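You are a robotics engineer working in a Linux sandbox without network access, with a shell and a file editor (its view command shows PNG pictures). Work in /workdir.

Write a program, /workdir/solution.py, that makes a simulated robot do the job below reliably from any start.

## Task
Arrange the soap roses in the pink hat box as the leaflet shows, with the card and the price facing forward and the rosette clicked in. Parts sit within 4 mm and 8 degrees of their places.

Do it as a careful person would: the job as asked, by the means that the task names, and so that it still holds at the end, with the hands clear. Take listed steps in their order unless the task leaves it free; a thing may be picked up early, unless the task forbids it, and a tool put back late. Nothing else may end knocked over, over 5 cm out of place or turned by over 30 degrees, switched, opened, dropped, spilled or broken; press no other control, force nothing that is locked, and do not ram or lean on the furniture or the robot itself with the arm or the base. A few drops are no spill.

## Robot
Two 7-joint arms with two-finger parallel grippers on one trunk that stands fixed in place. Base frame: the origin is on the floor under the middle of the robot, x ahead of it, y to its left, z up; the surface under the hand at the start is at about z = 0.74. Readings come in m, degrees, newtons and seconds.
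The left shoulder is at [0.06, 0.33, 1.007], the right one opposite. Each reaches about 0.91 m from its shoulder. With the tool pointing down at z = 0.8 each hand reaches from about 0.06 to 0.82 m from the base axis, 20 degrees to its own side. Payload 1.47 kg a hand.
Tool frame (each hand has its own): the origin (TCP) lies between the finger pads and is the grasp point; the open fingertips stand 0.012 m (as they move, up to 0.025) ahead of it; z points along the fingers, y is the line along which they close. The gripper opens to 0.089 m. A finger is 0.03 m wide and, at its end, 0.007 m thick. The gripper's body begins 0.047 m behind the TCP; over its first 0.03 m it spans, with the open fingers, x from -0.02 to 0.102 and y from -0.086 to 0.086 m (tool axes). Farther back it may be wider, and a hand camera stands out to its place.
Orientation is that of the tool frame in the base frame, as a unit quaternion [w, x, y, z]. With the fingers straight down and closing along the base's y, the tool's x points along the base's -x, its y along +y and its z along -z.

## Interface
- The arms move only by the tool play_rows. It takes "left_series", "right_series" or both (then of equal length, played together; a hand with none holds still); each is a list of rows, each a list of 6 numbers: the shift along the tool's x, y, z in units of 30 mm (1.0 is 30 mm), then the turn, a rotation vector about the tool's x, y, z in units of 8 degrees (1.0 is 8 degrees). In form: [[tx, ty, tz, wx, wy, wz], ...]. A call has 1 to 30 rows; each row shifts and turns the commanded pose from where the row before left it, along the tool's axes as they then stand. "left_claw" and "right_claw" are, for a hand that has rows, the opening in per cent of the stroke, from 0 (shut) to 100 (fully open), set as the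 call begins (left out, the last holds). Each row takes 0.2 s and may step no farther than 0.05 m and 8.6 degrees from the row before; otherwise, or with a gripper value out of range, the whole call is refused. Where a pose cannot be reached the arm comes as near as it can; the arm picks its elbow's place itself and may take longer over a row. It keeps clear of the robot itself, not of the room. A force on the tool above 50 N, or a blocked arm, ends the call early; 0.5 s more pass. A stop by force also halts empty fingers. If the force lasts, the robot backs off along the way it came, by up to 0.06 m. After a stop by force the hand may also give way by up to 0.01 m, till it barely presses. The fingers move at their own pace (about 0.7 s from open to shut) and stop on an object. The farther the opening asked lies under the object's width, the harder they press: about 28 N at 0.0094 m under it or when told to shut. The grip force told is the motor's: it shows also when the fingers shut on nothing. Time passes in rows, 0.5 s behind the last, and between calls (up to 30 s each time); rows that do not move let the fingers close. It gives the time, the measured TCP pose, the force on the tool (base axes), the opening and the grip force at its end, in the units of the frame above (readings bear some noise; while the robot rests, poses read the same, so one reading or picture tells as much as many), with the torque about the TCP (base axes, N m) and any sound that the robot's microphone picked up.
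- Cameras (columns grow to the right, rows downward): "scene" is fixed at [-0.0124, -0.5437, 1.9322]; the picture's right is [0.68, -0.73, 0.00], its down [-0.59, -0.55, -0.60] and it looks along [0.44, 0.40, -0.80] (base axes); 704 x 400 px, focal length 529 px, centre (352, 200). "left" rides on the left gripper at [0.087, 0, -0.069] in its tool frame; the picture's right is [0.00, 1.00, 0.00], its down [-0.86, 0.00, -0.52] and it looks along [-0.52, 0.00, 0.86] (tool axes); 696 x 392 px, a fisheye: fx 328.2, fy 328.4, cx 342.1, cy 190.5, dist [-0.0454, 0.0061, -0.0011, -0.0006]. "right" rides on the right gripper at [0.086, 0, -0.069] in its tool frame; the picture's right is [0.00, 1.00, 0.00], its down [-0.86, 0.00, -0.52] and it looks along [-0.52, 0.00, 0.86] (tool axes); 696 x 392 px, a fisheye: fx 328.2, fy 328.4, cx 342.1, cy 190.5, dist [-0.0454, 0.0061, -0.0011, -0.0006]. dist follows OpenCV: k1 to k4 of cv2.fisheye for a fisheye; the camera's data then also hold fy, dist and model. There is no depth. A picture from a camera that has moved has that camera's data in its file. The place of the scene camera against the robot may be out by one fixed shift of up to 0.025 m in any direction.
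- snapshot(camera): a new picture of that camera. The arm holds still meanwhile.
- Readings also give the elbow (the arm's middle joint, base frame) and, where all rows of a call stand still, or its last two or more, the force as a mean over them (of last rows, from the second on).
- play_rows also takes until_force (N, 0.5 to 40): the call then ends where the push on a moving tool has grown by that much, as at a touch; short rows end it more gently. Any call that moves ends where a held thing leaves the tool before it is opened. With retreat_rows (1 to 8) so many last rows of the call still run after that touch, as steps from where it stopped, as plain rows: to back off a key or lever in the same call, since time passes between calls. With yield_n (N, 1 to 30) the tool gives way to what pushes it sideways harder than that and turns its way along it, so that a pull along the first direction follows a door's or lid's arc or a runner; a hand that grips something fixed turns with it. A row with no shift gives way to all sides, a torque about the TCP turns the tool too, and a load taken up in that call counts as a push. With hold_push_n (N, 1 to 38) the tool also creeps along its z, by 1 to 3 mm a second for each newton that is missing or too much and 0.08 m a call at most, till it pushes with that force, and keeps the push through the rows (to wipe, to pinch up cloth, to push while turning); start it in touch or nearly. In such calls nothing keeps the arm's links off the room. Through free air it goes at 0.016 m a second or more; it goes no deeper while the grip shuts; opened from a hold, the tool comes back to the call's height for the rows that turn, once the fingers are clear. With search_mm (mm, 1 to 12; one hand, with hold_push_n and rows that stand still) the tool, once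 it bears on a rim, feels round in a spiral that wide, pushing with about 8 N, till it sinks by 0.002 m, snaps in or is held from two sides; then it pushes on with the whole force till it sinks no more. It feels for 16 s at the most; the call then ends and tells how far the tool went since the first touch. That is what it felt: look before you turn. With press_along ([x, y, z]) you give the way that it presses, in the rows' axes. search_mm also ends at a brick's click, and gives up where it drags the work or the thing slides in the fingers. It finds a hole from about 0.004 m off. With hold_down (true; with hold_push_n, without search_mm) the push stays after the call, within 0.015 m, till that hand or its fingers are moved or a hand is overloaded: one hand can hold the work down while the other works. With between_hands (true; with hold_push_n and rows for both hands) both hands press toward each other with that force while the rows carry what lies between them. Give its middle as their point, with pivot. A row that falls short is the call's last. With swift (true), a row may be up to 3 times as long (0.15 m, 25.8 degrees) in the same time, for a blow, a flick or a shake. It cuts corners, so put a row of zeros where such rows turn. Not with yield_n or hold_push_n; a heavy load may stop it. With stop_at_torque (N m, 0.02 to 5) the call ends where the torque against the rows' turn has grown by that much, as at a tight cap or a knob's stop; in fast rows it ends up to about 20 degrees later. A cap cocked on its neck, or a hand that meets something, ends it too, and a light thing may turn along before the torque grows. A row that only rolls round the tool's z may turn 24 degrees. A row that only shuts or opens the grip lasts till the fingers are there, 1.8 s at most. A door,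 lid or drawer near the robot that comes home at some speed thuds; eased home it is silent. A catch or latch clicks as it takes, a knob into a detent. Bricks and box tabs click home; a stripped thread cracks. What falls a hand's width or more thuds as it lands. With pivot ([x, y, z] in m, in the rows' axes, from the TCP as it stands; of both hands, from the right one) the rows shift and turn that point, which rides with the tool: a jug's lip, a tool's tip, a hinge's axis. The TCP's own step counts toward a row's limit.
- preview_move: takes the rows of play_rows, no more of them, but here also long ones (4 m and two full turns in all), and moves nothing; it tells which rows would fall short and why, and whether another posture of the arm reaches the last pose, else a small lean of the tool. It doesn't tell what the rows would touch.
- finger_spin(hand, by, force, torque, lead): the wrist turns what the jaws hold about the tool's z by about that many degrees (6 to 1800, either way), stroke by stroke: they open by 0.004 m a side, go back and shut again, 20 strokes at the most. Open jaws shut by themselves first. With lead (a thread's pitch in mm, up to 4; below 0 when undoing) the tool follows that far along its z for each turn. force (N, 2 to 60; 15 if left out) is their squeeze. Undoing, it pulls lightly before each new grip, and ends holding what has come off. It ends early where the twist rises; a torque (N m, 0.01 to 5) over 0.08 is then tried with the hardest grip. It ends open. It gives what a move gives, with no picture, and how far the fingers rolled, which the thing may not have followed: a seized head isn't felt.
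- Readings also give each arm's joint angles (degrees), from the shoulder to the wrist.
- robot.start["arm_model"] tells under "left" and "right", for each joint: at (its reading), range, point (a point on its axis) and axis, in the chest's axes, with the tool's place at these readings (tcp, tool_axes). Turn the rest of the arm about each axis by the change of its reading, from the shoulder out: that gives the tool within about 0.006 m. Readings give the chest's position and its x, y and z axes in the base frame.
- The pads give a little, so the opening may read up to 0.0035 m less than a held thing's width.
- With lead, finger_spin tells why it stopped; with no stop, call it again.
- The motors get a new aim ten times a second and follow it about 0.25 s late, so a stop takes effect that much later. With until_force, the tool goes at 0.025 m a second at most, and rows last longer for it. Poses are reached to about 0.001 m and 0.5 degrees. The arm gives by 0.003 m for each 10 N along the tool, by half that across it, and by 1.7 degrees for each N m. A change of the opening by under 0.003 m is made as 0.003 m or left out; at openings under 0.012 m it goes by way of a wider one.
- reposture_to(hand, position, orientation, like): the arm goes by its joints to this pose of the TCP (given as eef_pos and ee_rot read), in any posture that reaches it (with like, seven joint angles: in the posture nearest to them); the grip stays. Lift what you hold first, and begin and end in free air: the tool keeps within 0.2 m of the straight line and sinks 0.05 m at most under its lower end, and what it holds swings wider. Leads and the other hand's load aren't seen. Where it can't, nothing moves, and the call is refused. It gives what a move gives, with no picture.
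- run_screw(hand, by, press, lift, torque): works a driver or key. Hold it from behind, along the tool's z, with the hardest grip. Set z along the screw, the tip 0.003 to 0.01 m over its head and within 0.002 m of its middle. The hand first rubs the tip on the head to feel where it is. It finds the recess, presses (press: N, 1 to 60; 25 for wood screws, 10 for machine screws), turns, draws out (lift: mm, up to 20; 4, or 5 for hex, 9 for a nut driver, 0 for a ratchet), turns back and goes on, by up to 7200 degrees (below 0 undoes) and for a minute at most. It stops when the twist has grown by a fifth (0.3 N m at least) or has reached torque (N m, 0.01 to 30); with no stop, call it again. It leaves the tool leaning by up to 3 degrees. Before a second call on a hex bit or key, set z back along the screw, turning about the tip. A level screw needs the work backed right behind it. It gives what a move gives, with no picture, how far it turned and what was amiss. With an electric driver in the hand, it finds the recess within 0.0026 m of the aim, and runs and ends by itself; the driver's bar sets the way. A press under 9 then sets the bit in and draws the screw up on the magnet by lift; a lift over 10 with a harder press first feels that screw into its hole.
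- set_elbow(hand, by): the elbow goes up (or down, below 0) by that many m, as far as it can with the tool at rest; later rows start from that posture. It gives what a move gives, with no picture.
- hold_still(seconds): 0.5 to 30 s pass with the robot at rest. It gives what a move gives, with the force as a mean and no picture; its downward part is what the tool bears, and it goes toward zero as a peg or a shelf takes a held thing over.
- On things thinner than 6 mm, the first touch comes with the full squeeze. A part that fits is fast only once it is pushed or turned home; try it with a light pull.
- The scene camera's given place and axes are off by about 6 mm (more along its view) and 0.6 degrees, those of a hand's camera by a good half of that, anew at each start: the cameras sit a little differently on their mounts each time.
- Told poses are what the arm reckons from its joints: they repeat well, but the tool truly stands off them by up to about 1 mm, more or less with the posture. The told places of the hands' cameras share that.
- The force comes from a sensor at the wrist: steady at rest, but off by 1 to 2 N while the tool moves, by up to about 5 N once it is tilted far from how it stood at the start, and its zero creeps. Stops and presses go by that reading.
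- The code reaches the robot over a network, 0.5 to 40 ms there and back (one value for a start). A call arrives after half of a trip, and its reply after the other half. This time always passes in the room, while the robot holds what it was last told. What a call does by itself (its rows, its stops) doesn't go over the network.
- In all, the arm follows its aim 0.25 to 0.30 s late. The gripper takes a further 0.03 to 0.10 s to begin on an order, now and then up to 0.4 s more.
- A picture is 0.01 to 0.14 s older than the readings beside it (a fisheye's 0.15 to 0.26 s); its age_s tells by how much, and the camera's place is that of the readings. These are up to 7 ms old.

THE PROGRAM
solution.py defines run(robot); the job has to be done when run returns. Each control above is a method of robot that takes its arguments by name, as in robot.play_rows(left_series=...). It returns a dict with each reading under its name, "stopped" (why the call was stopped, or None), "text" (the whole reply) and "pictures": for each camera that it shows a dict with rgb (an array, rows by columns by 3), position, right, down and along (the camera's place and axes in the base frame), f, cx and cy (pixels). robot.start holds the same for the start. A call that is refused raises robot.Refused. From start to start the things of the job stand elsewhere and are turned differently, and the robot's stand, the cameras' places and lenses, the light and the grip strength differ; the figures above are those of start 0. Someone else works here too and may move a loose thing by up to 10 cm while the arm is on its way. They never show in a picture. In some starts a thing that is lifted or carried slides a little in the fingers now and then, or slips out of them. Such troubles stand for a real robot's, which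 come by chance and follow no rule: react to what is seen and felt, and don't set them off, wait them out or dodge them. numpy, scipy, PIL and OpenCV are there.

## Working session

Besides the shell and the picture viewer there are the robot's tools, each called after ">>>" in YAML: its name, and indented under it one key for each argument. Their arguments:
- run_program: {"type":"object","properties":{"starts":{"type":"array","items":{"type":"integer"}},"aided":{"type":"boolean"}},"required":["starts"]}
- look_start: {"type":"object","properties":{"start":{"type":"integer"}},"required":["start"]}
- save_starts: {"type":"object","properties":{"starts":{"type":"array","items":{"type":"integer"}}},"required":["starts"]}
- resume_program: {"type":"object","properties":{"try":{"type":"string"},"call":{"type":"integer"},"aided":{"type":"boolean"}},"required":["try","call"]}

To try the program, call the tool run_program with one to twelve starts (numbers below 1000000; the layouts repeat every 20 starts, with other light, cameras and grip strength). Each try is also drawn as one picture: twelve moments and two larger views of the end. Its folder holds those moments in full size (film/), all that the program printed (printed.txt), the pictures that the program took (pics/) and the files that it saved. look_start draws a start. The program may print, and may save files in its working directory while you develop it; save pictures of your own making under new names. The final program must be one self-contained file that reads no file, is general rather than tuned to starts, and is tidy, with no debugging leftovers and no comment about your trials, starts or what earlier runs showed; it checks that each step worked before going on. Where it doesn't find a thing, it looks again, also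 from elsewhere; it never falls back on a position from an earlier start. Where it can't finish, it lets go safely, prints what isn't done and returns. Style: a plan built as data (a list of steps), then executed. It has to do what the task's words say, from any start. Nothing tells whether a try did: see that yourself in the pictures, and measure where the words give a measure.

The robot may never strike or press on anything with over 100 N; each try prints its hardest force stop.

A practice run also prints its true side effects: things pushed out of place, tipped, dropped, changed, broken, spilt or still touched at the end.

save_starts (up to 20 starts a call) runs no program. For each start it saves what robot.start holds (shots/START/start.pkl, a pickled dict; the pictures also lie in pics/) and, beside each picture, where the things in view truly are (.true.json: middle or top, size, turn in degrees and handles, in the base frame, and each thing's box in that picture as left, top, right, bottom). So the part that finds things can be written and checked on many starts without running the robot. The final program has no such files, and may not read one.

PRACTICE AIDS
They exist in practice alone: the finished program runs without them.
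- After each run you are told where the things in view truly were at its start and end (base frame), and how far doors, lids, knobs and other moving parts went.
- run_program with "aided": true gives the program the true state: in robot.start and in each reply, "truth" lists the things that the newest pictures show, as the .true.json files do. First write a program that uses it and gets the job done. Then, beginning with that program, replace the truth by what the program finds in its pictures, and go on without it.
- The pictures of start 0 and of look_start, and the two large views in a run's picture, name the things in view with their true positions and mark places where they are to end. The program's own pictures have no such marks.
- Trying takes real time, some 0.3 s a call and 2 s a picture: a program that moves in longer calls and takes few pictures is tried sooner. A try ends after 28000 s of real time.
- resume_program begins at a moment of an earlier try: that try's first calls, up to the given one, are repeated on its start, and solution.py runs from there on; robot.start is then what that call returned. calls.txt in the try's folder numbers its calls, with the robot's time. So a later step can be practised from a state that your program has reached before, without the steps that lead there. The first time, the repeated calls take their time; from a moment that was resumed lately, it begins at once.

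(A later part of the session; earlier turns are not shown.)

```bash
cd /workdir && cat src/30_find.py src/32_loose.py src/40_scene.py
```

```text
# ---------------------------------------------------------------- finding things

def level_grid(centre, half, step):
    offsets = np.arange(-round(half / step), round(half / step) + 1) * step
    return centre + offsets[:, None, None] * X + offsets[None, :, None] * Y


def table_grid(z, step):
    x, y = np.arange(0.17, 0.95, step), np.arange(-0.62, 0.62, step)
    return x[:, None, None] * X + y[None, :, None] * Y + z * Z


def disc(radius, hollow=-1.0):
    """A round mask; its measures are in cells."""
    n = int(np.ceil(radius))
    r = np.hypot(*np.mgrid[-n:n + 1, -n:n + 1])
    return ((r <= radius) & (r > hollow)).astype(np.uint8)


def spread(image, mask):
    return cv2.filter2D(image.astype(np.float32), -1, mask / mask.sum())


def gather(image, offsets, step):
    """For each cell the sum of the image's values at these offsets from it."""
    return sum(np.roll(image, -cell, (0, 1)) for cell in np.round(offsets[:, :2] / step).astype(int))


def peaks(score, least, gap):
    """The cells where the score is highest within so many cells, best first."""
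    cells = np.argwhere((score >= cv2.dilate(score, disc(gap))) & (score > least))
    kept = []
    for cell in sorted(cells.tolist(), key=lambda c: -score[c[0], c[1]]):
        if all(np.hypot(cell[0] - k[0], cell[1] - k[1]) > gap for k in kept):
            kept.append(tuple(cell))
    return kept


def vote(pictures, colour, points):
    """How well the points have this colour in the pictures that show them, near and steep views first."""
    total, weights = 0.0, 1e-3
    for picture in pictures:
        sight = picture.eye - points
        weight = (np.maximum(sight[..., 2], 0) * 0.3 / (sight ** 2).sum(-1)) ** 2
        total = total + weight * picture.read(picture.map(colour), points)
        weights = weights + weight * picture.read(picture.seen, points)
    return total / weights


def find_holes(picture, centre, half, colour='green'):
    """The pixels of the middles of the holes in a surface of this colour on the level of centre."""
    step = 0.0005
    points = level_grid(centre, half, step)
    light = picture.read(picture.tones, points)[..., 0].copy()
    surface = picture.read(picture.map(colour), points)
    around = cv2.morphologyEx(light, cv2.MORPH_CLOSE, disc(0.007 / step))
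    around = np.minimum(around, spread(light * surface, disc(16, 12)) / (spread(surface, disc(16, 12)) + 1e-3) + 0.08)
    count, labels, stats, middles = cv2.connectedComponentsWithStats((light < around - 0.24).astype(np.uint8))
    rim = spread(surface, disc(0.0062 / step, 0.0045 / step))
    found = []
    for (_, _, w, h, area), (j, i) in zip(stats[1:], middles[1:]):
        if 130 < area < 360 and area > 0.62 * w * h and max(w, h) < 1.35 * min(w, h) and rim[round(i), round(j)] > 0.8:
            found.append(points[0, 0] + step * (i * X + j * Y))
    return picture.project(np.reshape(found, (-1, 3)))


def pair_holes(picture, pixels, holes, within):
    """Which of the holes show at which of the pixels."""
    if not len(pixels):
        return np.zeros(0, int), pixels
    gaps = norm(np.cross(picture.rays(pixels)[None], (holes - picture.eye)[:, None]))
    near = gaps.min(1) < within
    return np.flatnonzero(near), pixels[gaps.argmin(1)[near]]


def ring_of_holes(spots, holes, pose, within):
    """The level pose near the given one that lays most of the holes on the spots, turned as little as may be."""
    radius, pitch = norm(holes[0]), 360 / len(holes)
    best, most = None, 0
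    for a, b in itertools.permutations(spots[:24], 2):
        half = norm(b - a) / 2
        if 0.25 * radius < half < 0.97 * radius:
            centre = (a + b) / 2 + np.cross(Z, unit(b - a)) * np.sqrt(radius ** 2 - half ** 2)
            swing = wrap(azimuth(a - centre) - azimuth(pose[:3, 0]), pitch)
            trial = frame(centre, turn(Z, azimuth(pose[:3, 0]) + swing))
            hits = ramp(norm(carry(trial, holes)[:, None] - spots[None]).min(1), 0.006, 0.002).sum()
            if hits > most and norm(centre - pose[:3, 3]) < within:
                best, most = trial, hits
    return best, most


def fit_holes(sightings, holes, pose, slack):
    """Refines a pose by the holes' pixels in each picture; slack tells how far it may give in each way."""
    pairs = []
    for within in (0.008, 0.003):
        pairs = [(p, *pair_holes(p, pixels, carry(pose, holes), within)) for p, pixels in sightings]

        def misfit(x):
            placed = carry(nudged(pose, x * slack), holes)
            return np.concatenate([(p.project(placed[k]) - pixels).ravel() for p, k, pixels in pairs] + [0.4 * x])

        pose = nudged(pose, least_squares(misfit, np.zeros(6), loss='soft_l1').x * slack)
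    return pose, sum(len(k) for _, k, _ in pairs)


def fit_ring(pictures, holes, pose, slack, within=0.03):
    """The pose of a ring of holes near the given pose and the number of sightings that bear it out."""
    sightings = [(p, find_holes(p, pose[:3, 3], norm(holes[0]) + within + 0.01)) for p in pictures]
    trials = [ring_of_holes(p.on_level(pixels, pose[2, 3]), holes, pose, within) for p, pixels in sightings]
    best, most = max(trials, key=lambda trial: trial[1])
    return fit_holes(sightings, holes, best, slack) if most > 2.5 else (pose, 0)


def nearest_views(pictures, point, count):
    shown = [p for p in pictures if p.read(p.seen, point + ring(0.02, 6)).mean() > 0.8]
    return sorted(shown, key=lambda p: norm(p.eye - point))[:count]


def box_front(pictures, box):
    """Of the ten ways to lay the ring of holes, the one with the price's pocket and the socket in place."""
    scores, trials = [], [box @ frame(R=turn(Z, 36 * k)) for k in range(10)]
    for trial in trials:
        socket = carry(trial, SOCKET + np.r_[[0 * Z], ring(0.0065, 6)])
        dips = [np.median(light[1:]) - light[0] for p in pictures if p.read(p.seen, socket).min() > 0.9
                for light in [p.read(p.tones, socket)[:, 0]]]
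        scores.append(vote(pictures, 'box', carry(trial, POCKET_TOP)).mean() + np.mean(np.clip(dips or [0], 0, 0.7)))
    return trials[int(np.argmax(scores))]


def find_box(pictures):
    points = table_grid(FOAM, 0.006)
    foam = vote(pictures, 'foam', points)
    score = spread(foam, disc(15, 10)) - spread(foam, disc(22, 18))
    for cell in peaks(score, 0.2, 15)[:3]:
        views = nearest_views(pictures, points[cell], 4)
        if views:
            box, count = fit_ring(views, OUTER_HOLES, frame(points[cell]), [0.02, 0.02, 0.001, 0, 0, 0.3], 0.04)
            if count >= 6:
                return box_front(views, box)
    return None


def find_riser(pictures, box):
    points = table_grid(TABLE + RISER_HEIGHT + 0.004, 0.004)
    foam = vote(pictures, 'foam', points)
    score = spread(foam, disc(12, 4)) - spread(foam, disc(18, 15))
    score[norm((points - box[:3, 3])[..., :2]) < BOX_RADIUS + 0.03] = 0
    spots = [(points[cell], 0.03) for cell in peaks(score, 0.3, 12)[:3]] + [(carry(box, (RISER_HEIGHT + 0.006) * Z), 0.07)]
    for spot, within in spots:
        views = nearest_views(pictures, spot, 4)
        if views:
            riser, count = fit_ring(views, INNER_HOLES, frame(spot), [0.02, 0.02, 0.01, 0.05, 0.05, 0.3], within)
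            if count >= 4:
                return riser
    return None


def calibrate(camera, pictures, box):
    """Learns how a camera sits on its mount from the box's holes; gives where it sees the box, if the pictures agree."""
    sightings = [(p, find_holes(p, box[:3, 3], 0.1)) for p in pictures]
    slack = np.r_[0.02, 0.02, 0.003, 0, 0, 0.2, [0.008] * 3, [0.015] * 3]
    x = np.zeros(12)
    for within in (0.015, 0.004):
        holes = carry(nudged(box, x * slack), OUTER_HOLES)
        pairs = [(p, *pair_holes(p, pixels, holes, within)) for p, pixels in sightings]

        def misfit(x):
            placed, offset = carry(nudged(box, x * slack), OUTER_HOLES), nudged(np.eye(4), (x * slack)[6:])
            return np.concatenate([(p.project(placed[k], p.told @ offset) - pixels).ravel()
                                   for p, k, pixels in pairs] + [x])

        x = least_squares(misfit, x, loss='soft_l1').x
        camera.offset = nudged(np.eye(4), (x * slack)[6:])
    agree = sum(len(k) >= 5 for _, k, _ in pairs) >= 4 and np.std(misfit(x)[:-12]) < 1
    return nudged(box, x * slack)[:3, 3] if agree else None
def emptiness(pictures, points):
    """0 to 1: how surely some picture shows the bare table through the points."""
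    best = np.zeros(points.shape[:-1], np.float32)
    for picture in pictures:
        sight = points - picture.eye
        behind = picture.eye + sight * ((TABLE - picture.eye[2]) / np.minimum(sight[..., 2:], -1e-3))
        on_table = (behind[..., 0] > 0.2) & (behind[..., 0] < 0.98) & (np.abs(behind[..., 1] + 0.1) < 0.69)
        best = np.maximum(best, picture.read(picture.bare, points) * on_table)
    return best


def blobs(pictures, colour, z, radius):
    """The middles of round patches of this colour at this height, with their scores."""
    step = 0.004
    points = table_grid(z, step)
    shade = vote(pictures, colour, points)
    score = spread(shade, disc(0.7 * radius / step)) - 0.8 * spread(shade, disc(1.6 * radius / step, 1.25 * radius / step))
    return [(points[cell], score[cell]) for cell in peaks(score, 0.3, 1.2 * radius / step)]


def head_near(pictures, colour, guess):
    """The middle of a rose's head near the guess, at whatever height, and how well the pictures agree on it."""
    steps = np.arange(-0.021, 0.022, 0.003)
    points = grid(guess[0] + steps, guess[1] + steps, TABLE + np.arange(0.016, 0.1, 0.003))
    scores = []
    for picture in pictures:
        radius, shade = 0.018 * picture.focal[0] / norm(guess - picture.eye), picture.map(colour)
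        inside = spread(np.maximum(shade, 0.6 * picture.map('stem')), disc(0.9 * radius))
        scores.append(picture.read(inside - 0.6 * spread(shade, disc(1.4 * radius, 1.1 * radius)), points))
    best = np.argmax(np.sum(scores, 0) - 0.08 * ramp(np.abs(points[:, 2] - TABLE - 0.02), 0, 0.02))
    return points[best], np.median(np.array(scores)[:, best])


def stem_from(pictures, head):
    """The pose of the rose with this head that shows most stem, and how much."""
    ways = sphere(5000)
    ways = ways[head[2] + 0.062 * ways[:, 2] > TABLE]
    stems = head + np.r_[0.022:0.063:0.004, 0.069, 0.074][:, None] * ways[:, None]
    scores = []
    for picture in pictures:
        shade = picture.map('stem')
        ridges = picture.read(cv2.GaussianBlur(shade, (0, 0), 1.0) - cv2.morphologyEx(shade, cv2.MORPH_OPEN, disc(10)), stems)
        scores.append(ridges[:, :-2].mean(1) - 0.15 * ridges[:, -2:].mean(1))
    best = np.sum(scores, 0).argmax()
    return frame(head + 0.025 * ways[best], axes(ways[best], Z + 1e-3 * X)), np.median(np.array(scores)[:, best])


def lying_rose(pictures, colour, guess):
    head, roundness = head_near(pictures, colour, guess)
    pose, stem = stem_from(pictures, head)
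    free = 0.5 + 0.5 * emptiness(pictures, head + ring(0.035, 12)).mean()
    return Thing('rose', pose, colour, max(roundness, 0) * ramp(stem, 0.05, 0.5) * free)


def find_roses(pictures, colour):
    guesses = []
    for head, _ in blobs(pictures, colour, TABLE + 0.022, 0.019) + blobs(pictures, colour, TABLE + 0.05, 0.019):
        if all(norm((head - other)[:2]) > 0.015 for other in guesses):
            guesses.append(head)
    found = [lying_rose(views, colour, head) for head in guesses if (views := nearest_views(pictures, head, 4))]
    for head, score in blobs(pictures, colour, TABLE + 0.075, 0.019):
        inside, beside, under = [emptiness(pictures, head + ring(r, 12, z)).mean() for r, z in ((0.01, 0), (0.03, 0), (0.014, -0.036))]
        found.append(Thing('rose', frame(head - 0.026 * Z, axes(-Z, X)), colour, (score + 1 - inside) / 2 * beside * under))
    return found


def find_rosette(pictures):
    found = []
    for middle, score in blobs(pictures, 'satin', TABLE + 0.02, 0.023):
        score *= vote(pictures, 'pink', middle + ring(0.012, 12)).mean() * emptiness(pictures, middle + ring(0.04, 12)).mean()
        if score > 0.2 and (views := nearest_views(pictures, middle, 4)):
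            score *= 1 - 0.8 * ramp(stem_from(views, middle)[1], 0.2, 0.5)
        found.append(Thing('rosette', frame(middle + 0.022 * Z, axes(X, -Z)), score=score))
    return found


def find_sheets(pictures, kind, z, width):
    """The upright sheets of paper with this width and their middle at this height."""
    step = 0.0025
    points, fronts = table_grid(z, step), heading(np.arange(90, 270, 10.0))
    shade, cells = vote(pictures, 'paper', points), level_grid(0, width, step)
    scores = []
    for front in fronts:
        ahead, aside = np.abs(cells @ front), np.abs(cells @ np.cross(Z, front)) / width
        scores.append(spread(shade, (ahead < 0.002) & (aside < 0.45))
                      - spread(shade, (np.abs(ahead - 0.01) < 0.003) & (aside < 0.45))
                      - spread(shade, (ahead < 0.002) & (np.abs(aside - 0.72) < 0.15)) / 2)
    best, way = np.max(scores, 0), np.argmax(scores, 0)
    found = []
    for cell in peaks(best, 0.25, 0.02 / step):
        pose = frame(points[cell], axes(-Z, fronts[way[cell]]))
        face = grid([0], np.array([-0.35, 0, 0.35]) * width, [-0.008, 0, 0.008])
        beside = np.r_[face + 0.02 * X, face - 0.02 * X, face - 0.035 * Z]
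        score = best[cell] * emptiness(pictures, carry(pose, beside)).mean() ** 2
        found.append(Thing(kind, pose, score=score * vote(pictures, 'paper', carry(pose, face)).mean()))
    return found


def find_boards(pictures, standing):
    """The bodies of the wooden boards, found by their holes and by the things that stand in them."""
    step = 0.002
    points = table_grid(TABLE + RACKS - 0.002, step)
    spots = cv2.dilate(vote(pictures, 'hole', points).astype(np.float32), disc(1))
    for thing in standing:
        spots = np.maximum(spots, ramp(norm((points - thing.at)[..., :2]), 0.01, 0.003))
    bodies = []
    for holes, parts in BOARDS:
        turns = [turn(Z, degrees) for degrees in range(-15, 16)]
        scores = (gather(spots, holes @ R.T, step) for R in turns)
        best, cell, k = max((score.max(), score.argmax(), k) for k, score in enumerate(scores))
        if best > 0.4 * len(holes):
            pose = frame(np.r_[points.reshape(-1, 3)[cell, :2], TABLE], turns[k])
            bodies += [Solid(pose @ part.pose, part.half) for part in parts]
            spots = spots * (bodies[-len(parts)].distance(points) > RACKS)
    return bodies
# ---------------------------------------------------------------- the bench

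CELL, FAR = 0.006, 0.08


class Scene:
    """The known things, and the heights of all the rest on the bench."""

    def __init__(self):
        self.things, self.boards, self.wall = [], [], 0.585
        self.floor = table_grid(TABLE, CELL)
        self.set_heights(np.clip(1.8 * (self.floor[..., 0] - 0.76), 0.13, 0.3))

    def forget(self, thing):
        self.things = [other for other in self.things if other is not thing or other.kind == 'box']

    def set_heights(self, heights):
        free = np.arange(68) * CELL >= (heights * (self.floor[..., 0] > 0.25))[..., None]
        self.field = ((ndimage.distance_transform_edt(free) - 0.5) * CELL).astype(np.float32)

    def learn_heights(self, pictures):
        """Finds the wall on the left and carves away what shows bare table; tall things are taken to lean back like the leaflet."""
        across = np.arange(0.5, 0.7, 0.002)
        wood = vote(pictures, 'warm', grid(np.arange(0.3, 0.7, 0.02), across, [TABLE])).reshape(-1, len(across)).mean(0)
        self.wall = across[np.cumsum(wood - 0.5).argmax()]
        solid = emptiness(pictures, self.floor + 0.008 * Z) < 0.7
        for part in [part for thing in self.things for part in thing.solids]:
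            solid &= part.distance(self.floor + (part.pose[2, 3] - TABLE) * Z) > 0.014
        solid &= (self.floor[..., 0] > 0.25) & (self.floor[..., 1] < self.wall - 0.03)
        solid = ndimage.binary_opening(solid, np.ones((3, 3)))
        labels, count = ndimage.label(solid)
        heights = np.zeros(solid.shape)
        for z in np.arange(0.016, 0.2, 0.008):
            heights[solid] = z
            solid[solid] = emptiness(pictures, self.floor[solid] + z * Z) < 0.7
        heights = ndimage.grey_closing(np.minimum(heights, 0.11), 5)
        for label in np.unique(labels[solid]):
            if (solid & (labels == label)).sum() > 30:
                behind = np.cumsum(np.maximum.accumulate(labels == label, 0), 0) * CELL
                heights = np.maximum(heights, np.minimum(1.8 * behind, 0.3))
                if behind.any(0).sum() * CELL > 0.3:
                    slope = 1.8 * (behind.max(1, keepdims=True) + CELL)
                    heights = np.where(behind > 0, np.minimum(heights, slope), heights)
        self.set_heights(heights)

    def distance(self, points, ignore=()):
        """How far each point is from everything but the ignored things, as far as that is near."""
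        cells = (points - self.floor[0, 0]).T / CELL
        gaps = np.min([ndimage.map_coordinates(self.field, cells, order=1, mode='nearest'),
                       points[:, 2] - TABLE, self.wall - points[:, 1]], 0)
        for part in self.boards + [part for thing in self.things if thing not in ignore for part in thing.solids]:
            near = np.flatnonzero(cdist(points, part.pose[None, :3, 3])[:, 0] < norm(np.array(part.half)) + FAR)
            gaps[near] = np.minimum(gaps[near], part.distance(points[near]))
        return gaps
```

```bash
cd /workdir && cat src/50_arm.py src/60_grips.py
```

```text
# ---------------------------------------------------------------- the arms

class Mishap(Exception):
    """Something went wrong that looking again and another try may mend."""


class NoWay(Mishap):
    """An arm cannot get to a pose."""


def gripper_balls(width):
    pad, tip = width / 2, reach(width)
    finger = np.r_[balls(0.0035, [-0.0125, -0.004, 0.004, 0.0125], [pad + 0.0035], [tip - 0.0035, tip - 0.011]),
                   balls(0.0065, [-0.0095, 0, 0.0095], [pad + 0.0065], tip - np.array([0.018, 0.028, 0.038])),
                   balls(0.012, [0], [pad + 0.014], [tip - 0.05]), balls(0.012, [0], [pad + 0.04], [tip - 0.07])]
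    return np.r_[finger, finger * [1, -1, 1, 1], balls(0.028, [0], [-0.028, 0, 0.028], [-0.075]),
                 balls(0.022, [0.055, 0.092], [0], [-0.08]), balls(0.025, [-0.038], [0], [-0.1]),
                 balls(0.043, [0], [0], [-0.12, -0.16, -0.2, -0.24])]


@cache
def vantages():
    """Directions to look along, and for each the tool's pose with the camera at the origin."""
    ways = np.concatenate([unit(ring(np.sin(a), n, -np.cos(a))) for a, n in zip(np.radians([0, 17, 33, 48, 63, 80]), [1, 6, 12, 12, 12, 12])])
    aimed = frame(R=turn(X, -10)) @ inverse(CAMERA)
    return np.repeat(ways, 12, 0), np.concatenate([frame(R=axes(way, Y + 0.1 * X)) @ spins(12) @ aimed for way in ways])


@dataclass
class Move:
    """A way for the tool: its poses, the joint angles at the first, how awkward it is and which option it was."""
    poses: np.ndarray
    q: np.ndarray
    cost: float
    option: int


class Arm:
    def __init__(self, robot, name, scene):
        self.robot, self.name, self.scene = robot, name, scene
        self.side = 1 if name == 'left' else -1
        self.kinematics = Kinematics(robot.start['arm_model'][name], np.array(robot.start['chest position']))
        self.camera = Camera()
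        self.other = self.load = self.held_at = self.grip = None
        self.heard, self.touched, self.barred, self.trail = '', False, [], []
        self.read(robot.start)
        self.aim, self.asked = self.pose, STROKE
        self.rest = frame([0.3, 0.44 * self.side, 1.08], axes(-Z, X))

    @property
    def pads(self):
        return self.pose @ frame((reach(self.width) - 0.008) * Z)

    def read(self, reply):
        w, *v = reply[self.name + '_ee_rot']
        self.pose = frame(reply[self.name + '_eef_pos'] + self.camera.shift, Rotation.from_quat([*v, w]).as_matrix())
        self.q = np.radians(reply[self.name + '_joint angles'])
        self.width, self.force = reply[self.name + '_grip_width'], np.array(reply[self.name + '_wrist_force'])
        self.heard += str(reply.get('heard') or '')
        if self.load:
            self.load.pose = self.pose @ self.held_at

    def correct(self, shift):
        """From now on this much is added to the arm's told positions."""
        self.aim = self.pose = shifted(self.pose, shift - self.camera.shift)
        self.camera.shift = shift

    def note(self, reply):
        """Takes in the reply to a call; gives why the call was stopped, if it was."""
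        stopped = reply.get('stopped') or ''
        for arm in (self.other, self):
            arm.read(reply)
        for arm in (self, self.other):
            if arm.load and ('left the tool' in stopped or arm.width < arm.grip.feels[0]):
                self.aim = self.pose
                raise Mishap(f'the {arm.lose().name} slipped out of the fingers')
        return stopped

    @contextmanager
    def as_if(self, move):
        """Lets plans be made as if the arm stood where the move begins."""
        def stand(pose, q):
            self.pose, self.q, self.load.pose = pose, q, pose @ self.held_at

        real = self.pose, self.q
        stand(move.poses[0], move.q)
        yield
        stand(*real)

    def hold(self, thing, grip):
        self.load, self.grip, self.held_at, thing.held = thing, grip, inverse(self.pose) @ thing.pose, grip.part

    def lose(self):
        thing, self.load = self.load, None
        thing.held = ''
        self.scene.forget(thing)
        return thing

    # ---- clearance

    def balls(self):
        """Spheres that fill the gripper and its load, in the tool frame."""
        load = [part.balls(self.held_at) for part in SOLIDS[self.load.kind]] if self.load else []
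        return np.concatenate([gripper_balls(self.width), *load])

    def links(self, q):
        """Points in the elbow's housing and along the forearm."""
        _, directions, joints = self.kinematics.forward(q)
        share = np.linspace(0, 1, 7)[:, None]
        elbow = joints[:, None, 3] + directions[:, None, 3] * [[-0.055], [0.055]]
        return np.concatenate([joints[:, None, 2], elbow, joints[:, None, 3] * (1 - share) + joints[:, None, 4] * share, joints[:, None, 6]], 1)

    def distance(self, points, ignore=()):
        """How far the points are from the bench's things and the other arm."""
        flat, other = points.reshape(-1, 3), self.other
        spheres = np.r_[carry_balls(other.pose, gripper_balls(other.width)), np.c_[other.links(other.q[None])[0], [0.055] * 11]]
        gaps = self.scene.distance(flat, (*ignore, self.load))
        near = np.flatnonzero(cdist(flat, spheres[::8, :3]).min(1) < (0 if other in ignore else 0.25))
        gaps[near] = np.minimum(gaps[near], (cdist(flat[near], spheres[:, :3]) - spheres[:, 3]).min(1, initial=1))
        return gaps.reshape(points.shape[:-1])

    def clearance(self, poses, spheres, ignore=()):
        """The room round the spheres at each pose; the gripper's bulk also stays above the wooden racks."""
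        points = carry(poses, spheres[:, :3])
        gaps = np.minimum(self.distance(points, ignore), points[..., 2] - TABLE - RACKS * (spheres[:, 2] < -0.03))
        return (gaps - spheres[:, 3]).min(1)

    def link_clearance(self, q, ignore=()):
        return self.distance(self.links(q), ignore).min(1) - 0.05

    # ---- planning

    def choose(self, paths, costs, needs, near=None, ignore=()):
        """The least awkward of the paths that the arm can follow; needs gives each pose's spheres and least clearance."""
        near = self.q if near is None else near
        for pose in self.barred:
            costs = costs + 5 * ((norm(paths[:, 0, :3, 3] - pose[:3, 3]) < 0.04) & (apart(paths[:, 0], pose) < 25))
        order = np.argsort(costs)[:min(700, np.isfinite(costs).sum())]
        if not len(order):
            return None
        room = np.min([self.clearance(paths[order, k], spheres, ignore) - least for k, (spheres, least) in enumerate(needs)], 0)
        costs = costs.copy()
        costs[order] += 1.5 * ramp(room, 0.008, 0)
        order = sorted(order[room > 0], key=costs.__getitem__)
        best = None
        for batch in (order[k:k + 60] for k in range(0, len(order), 60)):
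            if best and best.cost < costs[batch[0]] + 0.6:
                break
            first, reached = self.kinematics.solve(paths[batch, 0])
            batch, first = np.array(batch)[reached], first[reached]
            if not len(batch):
                continue
            q, strain = first, 0
            for poses in paths[batch].swapaxes(0, 1):
                q, reached = self.kinematics.follow(poses, q, steps=8)
                ends = ramp(np.minimum(q - self.kinematics.low, self.kinematics.high - q), 0.3, 0).sum(1)
                strain = np.maximum(strain, np.where(reached & (self.link_clearance(q, ignore) > 0.005), ends, np.inf))
            total = costs[batch] + strain + 0.15 * np.abs(first - near).max(1) + 0.3 * np.abs(first[:, 2])
            k = total.argmin()
            if total[k] < (best.cost if best else np.inf):
                best = Move(paths[batch[k]], first[k], total[k], batch[k])
        return best

    def sweep(self, start, end):
        """The joint angles and the tool's poses on the straight way between two postures."""
        q = np.linspace(start, end, 3 + int(np.abs(end - start).max() / 0.06))
        return q, self.kinematics.forward(q)[0]

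    def route(self, goal):
        """The shortest list of postures that leads to the goal through free air."""
        spheres = self.balls()

        def room(start, end):
            q, poses = self.sweep(start, end)
            return np.minimum(self.clearance(poses, spheres), self.link_clearance(q) + 0.01)

        def above(q):
            pose = self.kinematics.forward(q[None])[0][0]
            back = unit((self.kinematics.shoulder - pose[:3, 3]) * [1, 1, 0])
            away = unit((pose[:3, 3] - self.other.pose[:3, 3]) * [1, 1, 0])
            lifts = [0.06 * Z, 0.14 * Z, 0.08 * Z + 0.06 * back, 0.16 * Z + 0.12 * back, -0.1 * pose[:3, 2],
                     0.1 * self.side * Y, 0.08 * away + 0.02 * Z]
            raised, reached = self.kinematics.follow(np.array([shifted(pose, lift) for lift in lifts]), np.tile(q, (len(lifts), 1)))
            return [[]] + [[q] for q in raised[reached]]

        least = min(0.018, room(self.q, self.q)[0] - 0.001, room(goal, goal)[0] - 0.001)
        if room(self.q, goal).min() > least:
            return [goal]
        between = self.kinematics.solve([shifted(self.rest, [0.05, -self.side * y, 0.04]) for y in (0, 0.2)])[0]
        between[:, 6] = (self.q[6] + goal[6]) / 2
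        ways = [[self.q, *a, *b, *c, goal] for a, b, c in itertools.product(above(self.q), [[], *between[:, None]], above(goal))]
        ways += [[self.q, *self.trail[:k + 1], goal] for k in range(len(self.trail))]
        clear = {}
        for way in sorted(ways[1:], key=lambda way: (norm(np.diff(way, axis=0)) + 0.2).sum()):
            for leg in zip(way, way[1:]):
                key = np.r_[leg].tobytes()
                if key not in clear:
                    clear[key] = room(*leg).min() > least
                if not clear[key]:
                    break
            else:
                return way[1:]
        return None

    # ---- moving

    def play(self, poses, guard=None):
        """Takes the tool through the poses, a row each and till a touch if guarded; gives why it was stopped, if it was."""
        for part in np.array_split(poses, -(-len(poses) // 30)):
            steps = inverse(np.r_[[self.aim], part[:-1]]) @ part
            rows = np.c_[steps[:, :3, 3] / 0.03, np.degrees(Rotation.from_matrix(steps[:, :3, :3]).as_rotvec()) / 8]
            options = {'until_force': guard} if guard else {}
            stopped = self.note(self.robot.play_rows(**{self.name + '_series': rows.tolist()}, **options))
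            # Rows start from the commanded pose. The measured one stands for it, unless the tool may be pressing on something.
            self.aim = part[-1] if guard and not stopped else self.pose
            if stopped:
                break
        self.touched = bool(stopped)
        return stopped

    def reposture(self, pose, q):
        x, y, z, w = Rotation.from_matrix(pose[:3, :3]).as_quat().tolist()
        stopped = self.note(self.robot.reposture_to(hand=self.name, position=(pose[:3, 3] - self.camera.shift).tolist(),
                                                    orientation=[w, x, y, z], like=np.degrees(q).tolist()))
        self.aim = self.pose
        return stopped

    def swing(self, goal, pose=None):
        """Goes straight by the joints, in short pieces and by rows where that is refused; tells whether it kept to that way."""
        self.trail = [self.q, *self.trail[:5]]
        q, poses = self.sweep(self.q, goal)
        rows = np.max([norm(np.diff(poses[:, :3, 3], axis=0)) / 0.04, apart(poses[1:], poses[:-1]) / 7,
                       np.abs(np.diff(q, axis=0)).max(1) / 0.12], 0)
        rows = np.r_[0, np.cumsum(rows + 1e-6)]
        shares = np.interp(np.linspace(0, rows[-1], 2 + int(rows[-1]))[1:], rows, np.linspace(0, 1, len(q)))
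        q = self.q + shares[:, None] * (goal - self.q)
        poses = self.kinematics.forward(q)[0]
        poses[-1] = poses[-1] if pose is None else pose
        for piece in np.array_split(np.arange(len(q)), -(-len(q) // 11)):
            try:
                stopped = self.reposture(poses[piece[-1]], q[piece[-1]])
            except self.robot.Refused:
                stopped = self.play(poses[piece])
            if stopped:
                raise Mishap(f'the {self.name} arm was stopped on its way: {stopped}')
            if np.abs(self.q - q[piece[-1]]).max() > 0.7 or norm(self.pose[:3, 3] - poses[piece[-1], :3, 3]) > 0.006:
                return False
        return apart(self.pose, poses[-1]) < 3

    def travel(self, move):
        """Takes the tool through free air to where the move begins."""
        pose = move.poses[0]
        if norm(pose[:3, 3] - self.aim[:3, 3]) < 0.025 and apart(pose, self.aim) < 15 and np.abs(move.q - self.q).max() < 1:
            self.slide(pose)
            return
        self.barred.append(pose)
        for _ in range(2):
            if not (way := self.route(move.q)):
                break
            if all(self.swing(q, pose if q is way[-1] else None) for q in way):
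                self.barred.pop()
                return
        raise NoWay(f'the {self.name} arm found no free way')

    def attain(self, plan, purpose):
        """Goes to where the planned move begins; plans anew if there is no way to there."""
        for _ in range(6):
            if move := plan():
                with suppress(NoWay):
                    self.travel(move)
                    return move
        raise Mishap(f'the {self.name} hand has no room to {purpose}')

    def go(self, pose):
        q, reached = self.kinematics.solve(pose)
        if not reached[0]:
            raise Mishap(f'the {self.name} arm cannot reach a pose')
        self.travel(Move(pose[None], q[0], 0, 0))

    def park(self):
        if norm(self.pose[:3, 3] - self.rest[:3, 3]) > 0.01:
            self.go(self.rest)

    def slide(self, target, guard=None, pace=0.025):
        """Moves the tool straight, so far a row and till a touch if guarded; gives how far short of the target it ends."""
        step = inverse(self.aim) @ target
        step = np.r_[step[:3, 3], Rotation.from_matrix(step[:3, :3]).as_rotvec()]
        count = min(1 + int(max(norm(step[:3]) / pace, np.degrees(norm(step[3:])) / 7)), 30)
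        self.play(self.aim @ nudges(np.linspace(0, 1, count + 1)[1:, None] * step), guard)
        return norm(self.pose[:3, 3] - target[:3, 3])

    def probe(self, target, guard=5.0):
        """Slides so slowly that a touch does not shift the load in the fingers."""
        return self.slide(target, guard, pace=0.001)

    def claw(self, width):
        if width != self.asked:
            self.asked = width
            self.note(self.robot.play_rows(**{self.name + '_series': [[0] * 6], self.name + '_claw': 100 * width / STROKE}))

    def let_go(self):
        thing, self.load = self.load, None
        if thing is not self.other.load:
            thing.held = ''
        self.claw(self.grip.loose)

    def look(self):
        self.note(self.robot.hold_still(seconds=0.5))
        return Picture(self.robot.snapshot(camera=self.name)['pictures'][self.name], self.camera, self.width)

    def view(self, target, wishes, like=None, ignore=(), distance=0.17):
        """A picture of the target, taken as nearly along one of the wished directions as may be."""
        pose, q = (like.poses[0], like.q) if like else (self.pose, self.q)
        ways, tools = vantages()
        ranges = np.repeat([distance, distance + 0.05], len(ways))
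        ways = np.r_[ways, ways]
        tools = shifted(np.r_[tools, tools], target - ranges[:, None] * ways)
        hidden = self.distance(target - np.arange(0.035, 0.15, 0.012)[:, None] * ways[:, None], ignore).min(1)
        costs = (angle(ways[:, None], np.array(wishes)).min(1) / 22) ** 2 + apart(tools, pose) / 100 \
            + 10 * (ranges - distance) + 3 * ramp(hidden, 0.012, 0) + np.maximum(-tools[:, 0, 2], 0)
        if norm(self.other.pose[:3, 3] - target) < 0.15:
            wrists = tools[:, 1, 3] - 0.2 * tools[:, 1, 2]
            costs += 4 * ramp(self.side * (wrists - target[1]), 0.1, -0.02)
        self.attain(lambda: self.choose(tools[:, None], costs, [(self.balls(), 0.015)], q), 'look')
        return self.look()
# ---------------------------------------------------------------- grips and places

@dataclass
class Grip:
    """A way to hold a thing. The holds are tool poses in its frame; a roll turns them about its z axis.

    Where the pads turn the thing as they shut, sits gives the holds that it ends in.
    """
    holds: np.ndarray
    costs: np.ndarray
    rolls: np.ndarray
    part: str
    opened: float
    shut: float
    feels: tuple
    loose: float
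    sits: np.ndarray = None


def grip(part, way, points, depths, flips, leans, rolls, twists=None, **openings):
    """The fingers come this way and reach so deep beyond one of the points; later choices cost more."""
    sits, holds, costs = [], [], []
    for (i, point), (j, depth), (k, flip), lean in itertools.product(enumerate(points), enumerate(depths), enumerate(flips), leans):
        for twist in twists or [0]:
            sits.append(frame(point, way @ turn(Z, flip) @ turn(Y, lean)) @ frame((depth - reach(openings['shut'])) * Z))
            holds.append(sits[-1] @ frame(R=turn(Z, twist)))
            costs.append(0.4 * (i + j) + 0.1 * min(k, 1) + (lean / 22) ** 2 + abs(twist) / 7)
    return Grip(np.array(holds), np.array(costs), rolls, part, sits=twists and np.array(sits), **openings)


BY_KEY = grip('key', axes(-Z, Y), [[0.0017, 0, 0.0025]], [0], [0, 180], [0, -15, 15], spins(5),
              opened=0.05, shut=0.0, feels=(0.028, 0.038), loose=0.05)
# The rosette's post as it stands in the socket, between the corners of the fingers, which pass between its disc and the box.
BY_POST = grip('post', turn(Y, -15), [[-0.0095, 0, -0.002]], [0], [0, 180], [0], spins(1),
               opened=0.02, shut=0.0, feels=(0.004, 0.013), loose=0.02)

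# The grips by which things are put in.
LAST_GRIPS = {
    'riser': grip('tube', axes(-Z, X), [0.008 * Z], [0], [0], [0, -15, 15], spins(24),
                  opened=0.036, shut=0.009, feels=(0.0105, 0.019), loose=0.036),
    'rose': grip('head', np.eye(3), [-0.023 * Z], [0], [0], [0, -10, 10, -20, 20, -30, 30, -40, 40], spins(24),
                 opened=0.056, shut=0.033, feels=(0.036, 0.046), loose=0.048),
    'rosette': grip('rim', np.eye(3), [[0.025, 0, -0.0055]], [0.009], [180, 0], [0, -10, 10], spins(1),
                    opened=0.058, shut=0.024, feels=(0.025, 0.05), loose=0.058),
    'price': grip('faces', axes(Z, Y), [0.001 * Z], [0], [0, 180], [0, -15, 15], spins(1),
                  opened=0.016, shut=0.0, feels=(0.0006, 0.005), loose=0.012),
    'card': grip('faces', axes(Z, Y), [-0.002 * Z], [0], [0, 180], [0, -15, 15, -30, 30], spins(1),
                 opened=0.016, shut=0.0, feels=(0.0006, 0.005), loose=0.012),
}

# The grips by which lying things are picked up for the other hand; the twisted ones serve where room is short.
FIRST_GRIPS = {
    'rose': [grip('stem', axes(-X, Z), [0.021 * Z, 0.028 * Z], [0.009, 0.006, 0.0035], [0, 180], [0, -15, 15, -30, 30], spins(24), [0],
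                  opened=0.016, shut=0.0, feels=(0.002, 0.009), loose=0.024),
             grip('stem', axes(-X, Z), [0.026 * Z], [0.006, 0.0035], [0, 180], [0, -15, 15], spins(24), [-20, 20, -40, 40],
                  opened=0.04, shut=0.0, feels=(0.002, 0.009), loose=0.024)],
    'rosette': [grip('post', axes(X, Z), [0.003 * Z], [0.011, 0.007], [0, 180], [0, -15, 15, -30, 30], spins(30)[[0, 1, -1]], [0],
                     opened=0.026, shut=0.0, feels=(0.004, 0.013), loose=0.022),
                grip('post', axes(X, Z), [0.003 * Z], [0.008], [0, 180], [0, -15, 15], spins(18)[[0, 1, -1]], [-20, 20, -40, 40],
                     opened=0.046, shut=0.0, feels=(0.004, 0.013), loose=0.022)],
}

# The grips by which a thing that lies badly is moved to a free spot.
ASIDE_GRIPS = {
    'rose': [grip('cheeks', axes(-X, Z), [-0.023 * Z], [0.005], [0, 180], [0, -15, 15, -30, 30], spins(24),
                  opened=0.052, shut=0.033, feels=(0.035, 0.046), loose=0.052),
             grip('tip', axes(-Z, X), [0.03 * Z], [0.006], [0], [0, -20, 20, -40, 40], spins(24),
                  opened=0.02, shut=0.0, feels=(0.002, 0.009), loose=0.02)],
    'rosette': [grip('edge', axes(X, Z), [[0.023, 0, -0.0055]], [0.004, 0.001], range(0, 360, 15), [0, -20, 20], spins(1),
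                     opened=0.06, shut=0.024, feels=(0.025, 0.05), loose=0.06)],
}


@dataclass
class Seating:
    """Heights over its seat at which a thing hovers, meets its opening, is surely in and is let go.

    It fits in so many turns. With rest, it is moved so far the way it leans, to lie against its hole's rim.
    """
    hover: float
    meets: float
    inside: float
    drop: float
    turns: int = 1
    rest: float = 0.0


@dataclass(eq=False)
class Place:
    """Where a thing belongs, in the frame of the box or of the riser."""
    kind: str
    base: str
    pose: np.ndarray
    seating: Seating
    colour: str = ''

    def takes(self, thing):
        return (thing.kind, thing.colour) == (self.kind, self.colour)


def standing(point):
    return frame(point, axes(-Z, X))


def leaning(hole, depth, slope):
    """A rose in this hole. It leans outward a little, which leaves room for its neighbours."""
    up = unit(Z + slope * unit(hole))
    return frame(hole - depth * Z + 0.041 * up, axes(-up, X))


ON_KEY = Place('riser', 'box', frame(RISER_HEIGHT * Z), Seating(0.06, 0.010, 0.013, 0.006, 5))
IN_SOCKET = Place('rosette', 'box', standing(SOCKET + 0.006 * Z), Seating(0.07, 0.017, 0.007, 0.002))
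IN_POCKET = Place('price', 'box', standing(POCKET + 0.035 * Z), Seating(0.07, 0.023, 0.010, -0.002))
IN_FOAM = [Place('rose', 'box', leaning(hole, 0.024, 0.06), Seating(0.10, 0.024, 0.017, 0.010, 24), ('pink', 'cream')[k % 2])
           for k, hole in enumerate(OUTER_HOLES)]
IN_RISER = [Place('rose', 'riser', leaning(hole, 0.018, 0.08), Seating(0.10, 0.018, 0.010, -0.005, 24, 0.002), 'red')
            for hole in INNER_HOLES]
IN_TUBE = Place('card', 'riser', standing(0.097 * Z), Seating(0.10, 0.030, 0.015, -0.003))
```

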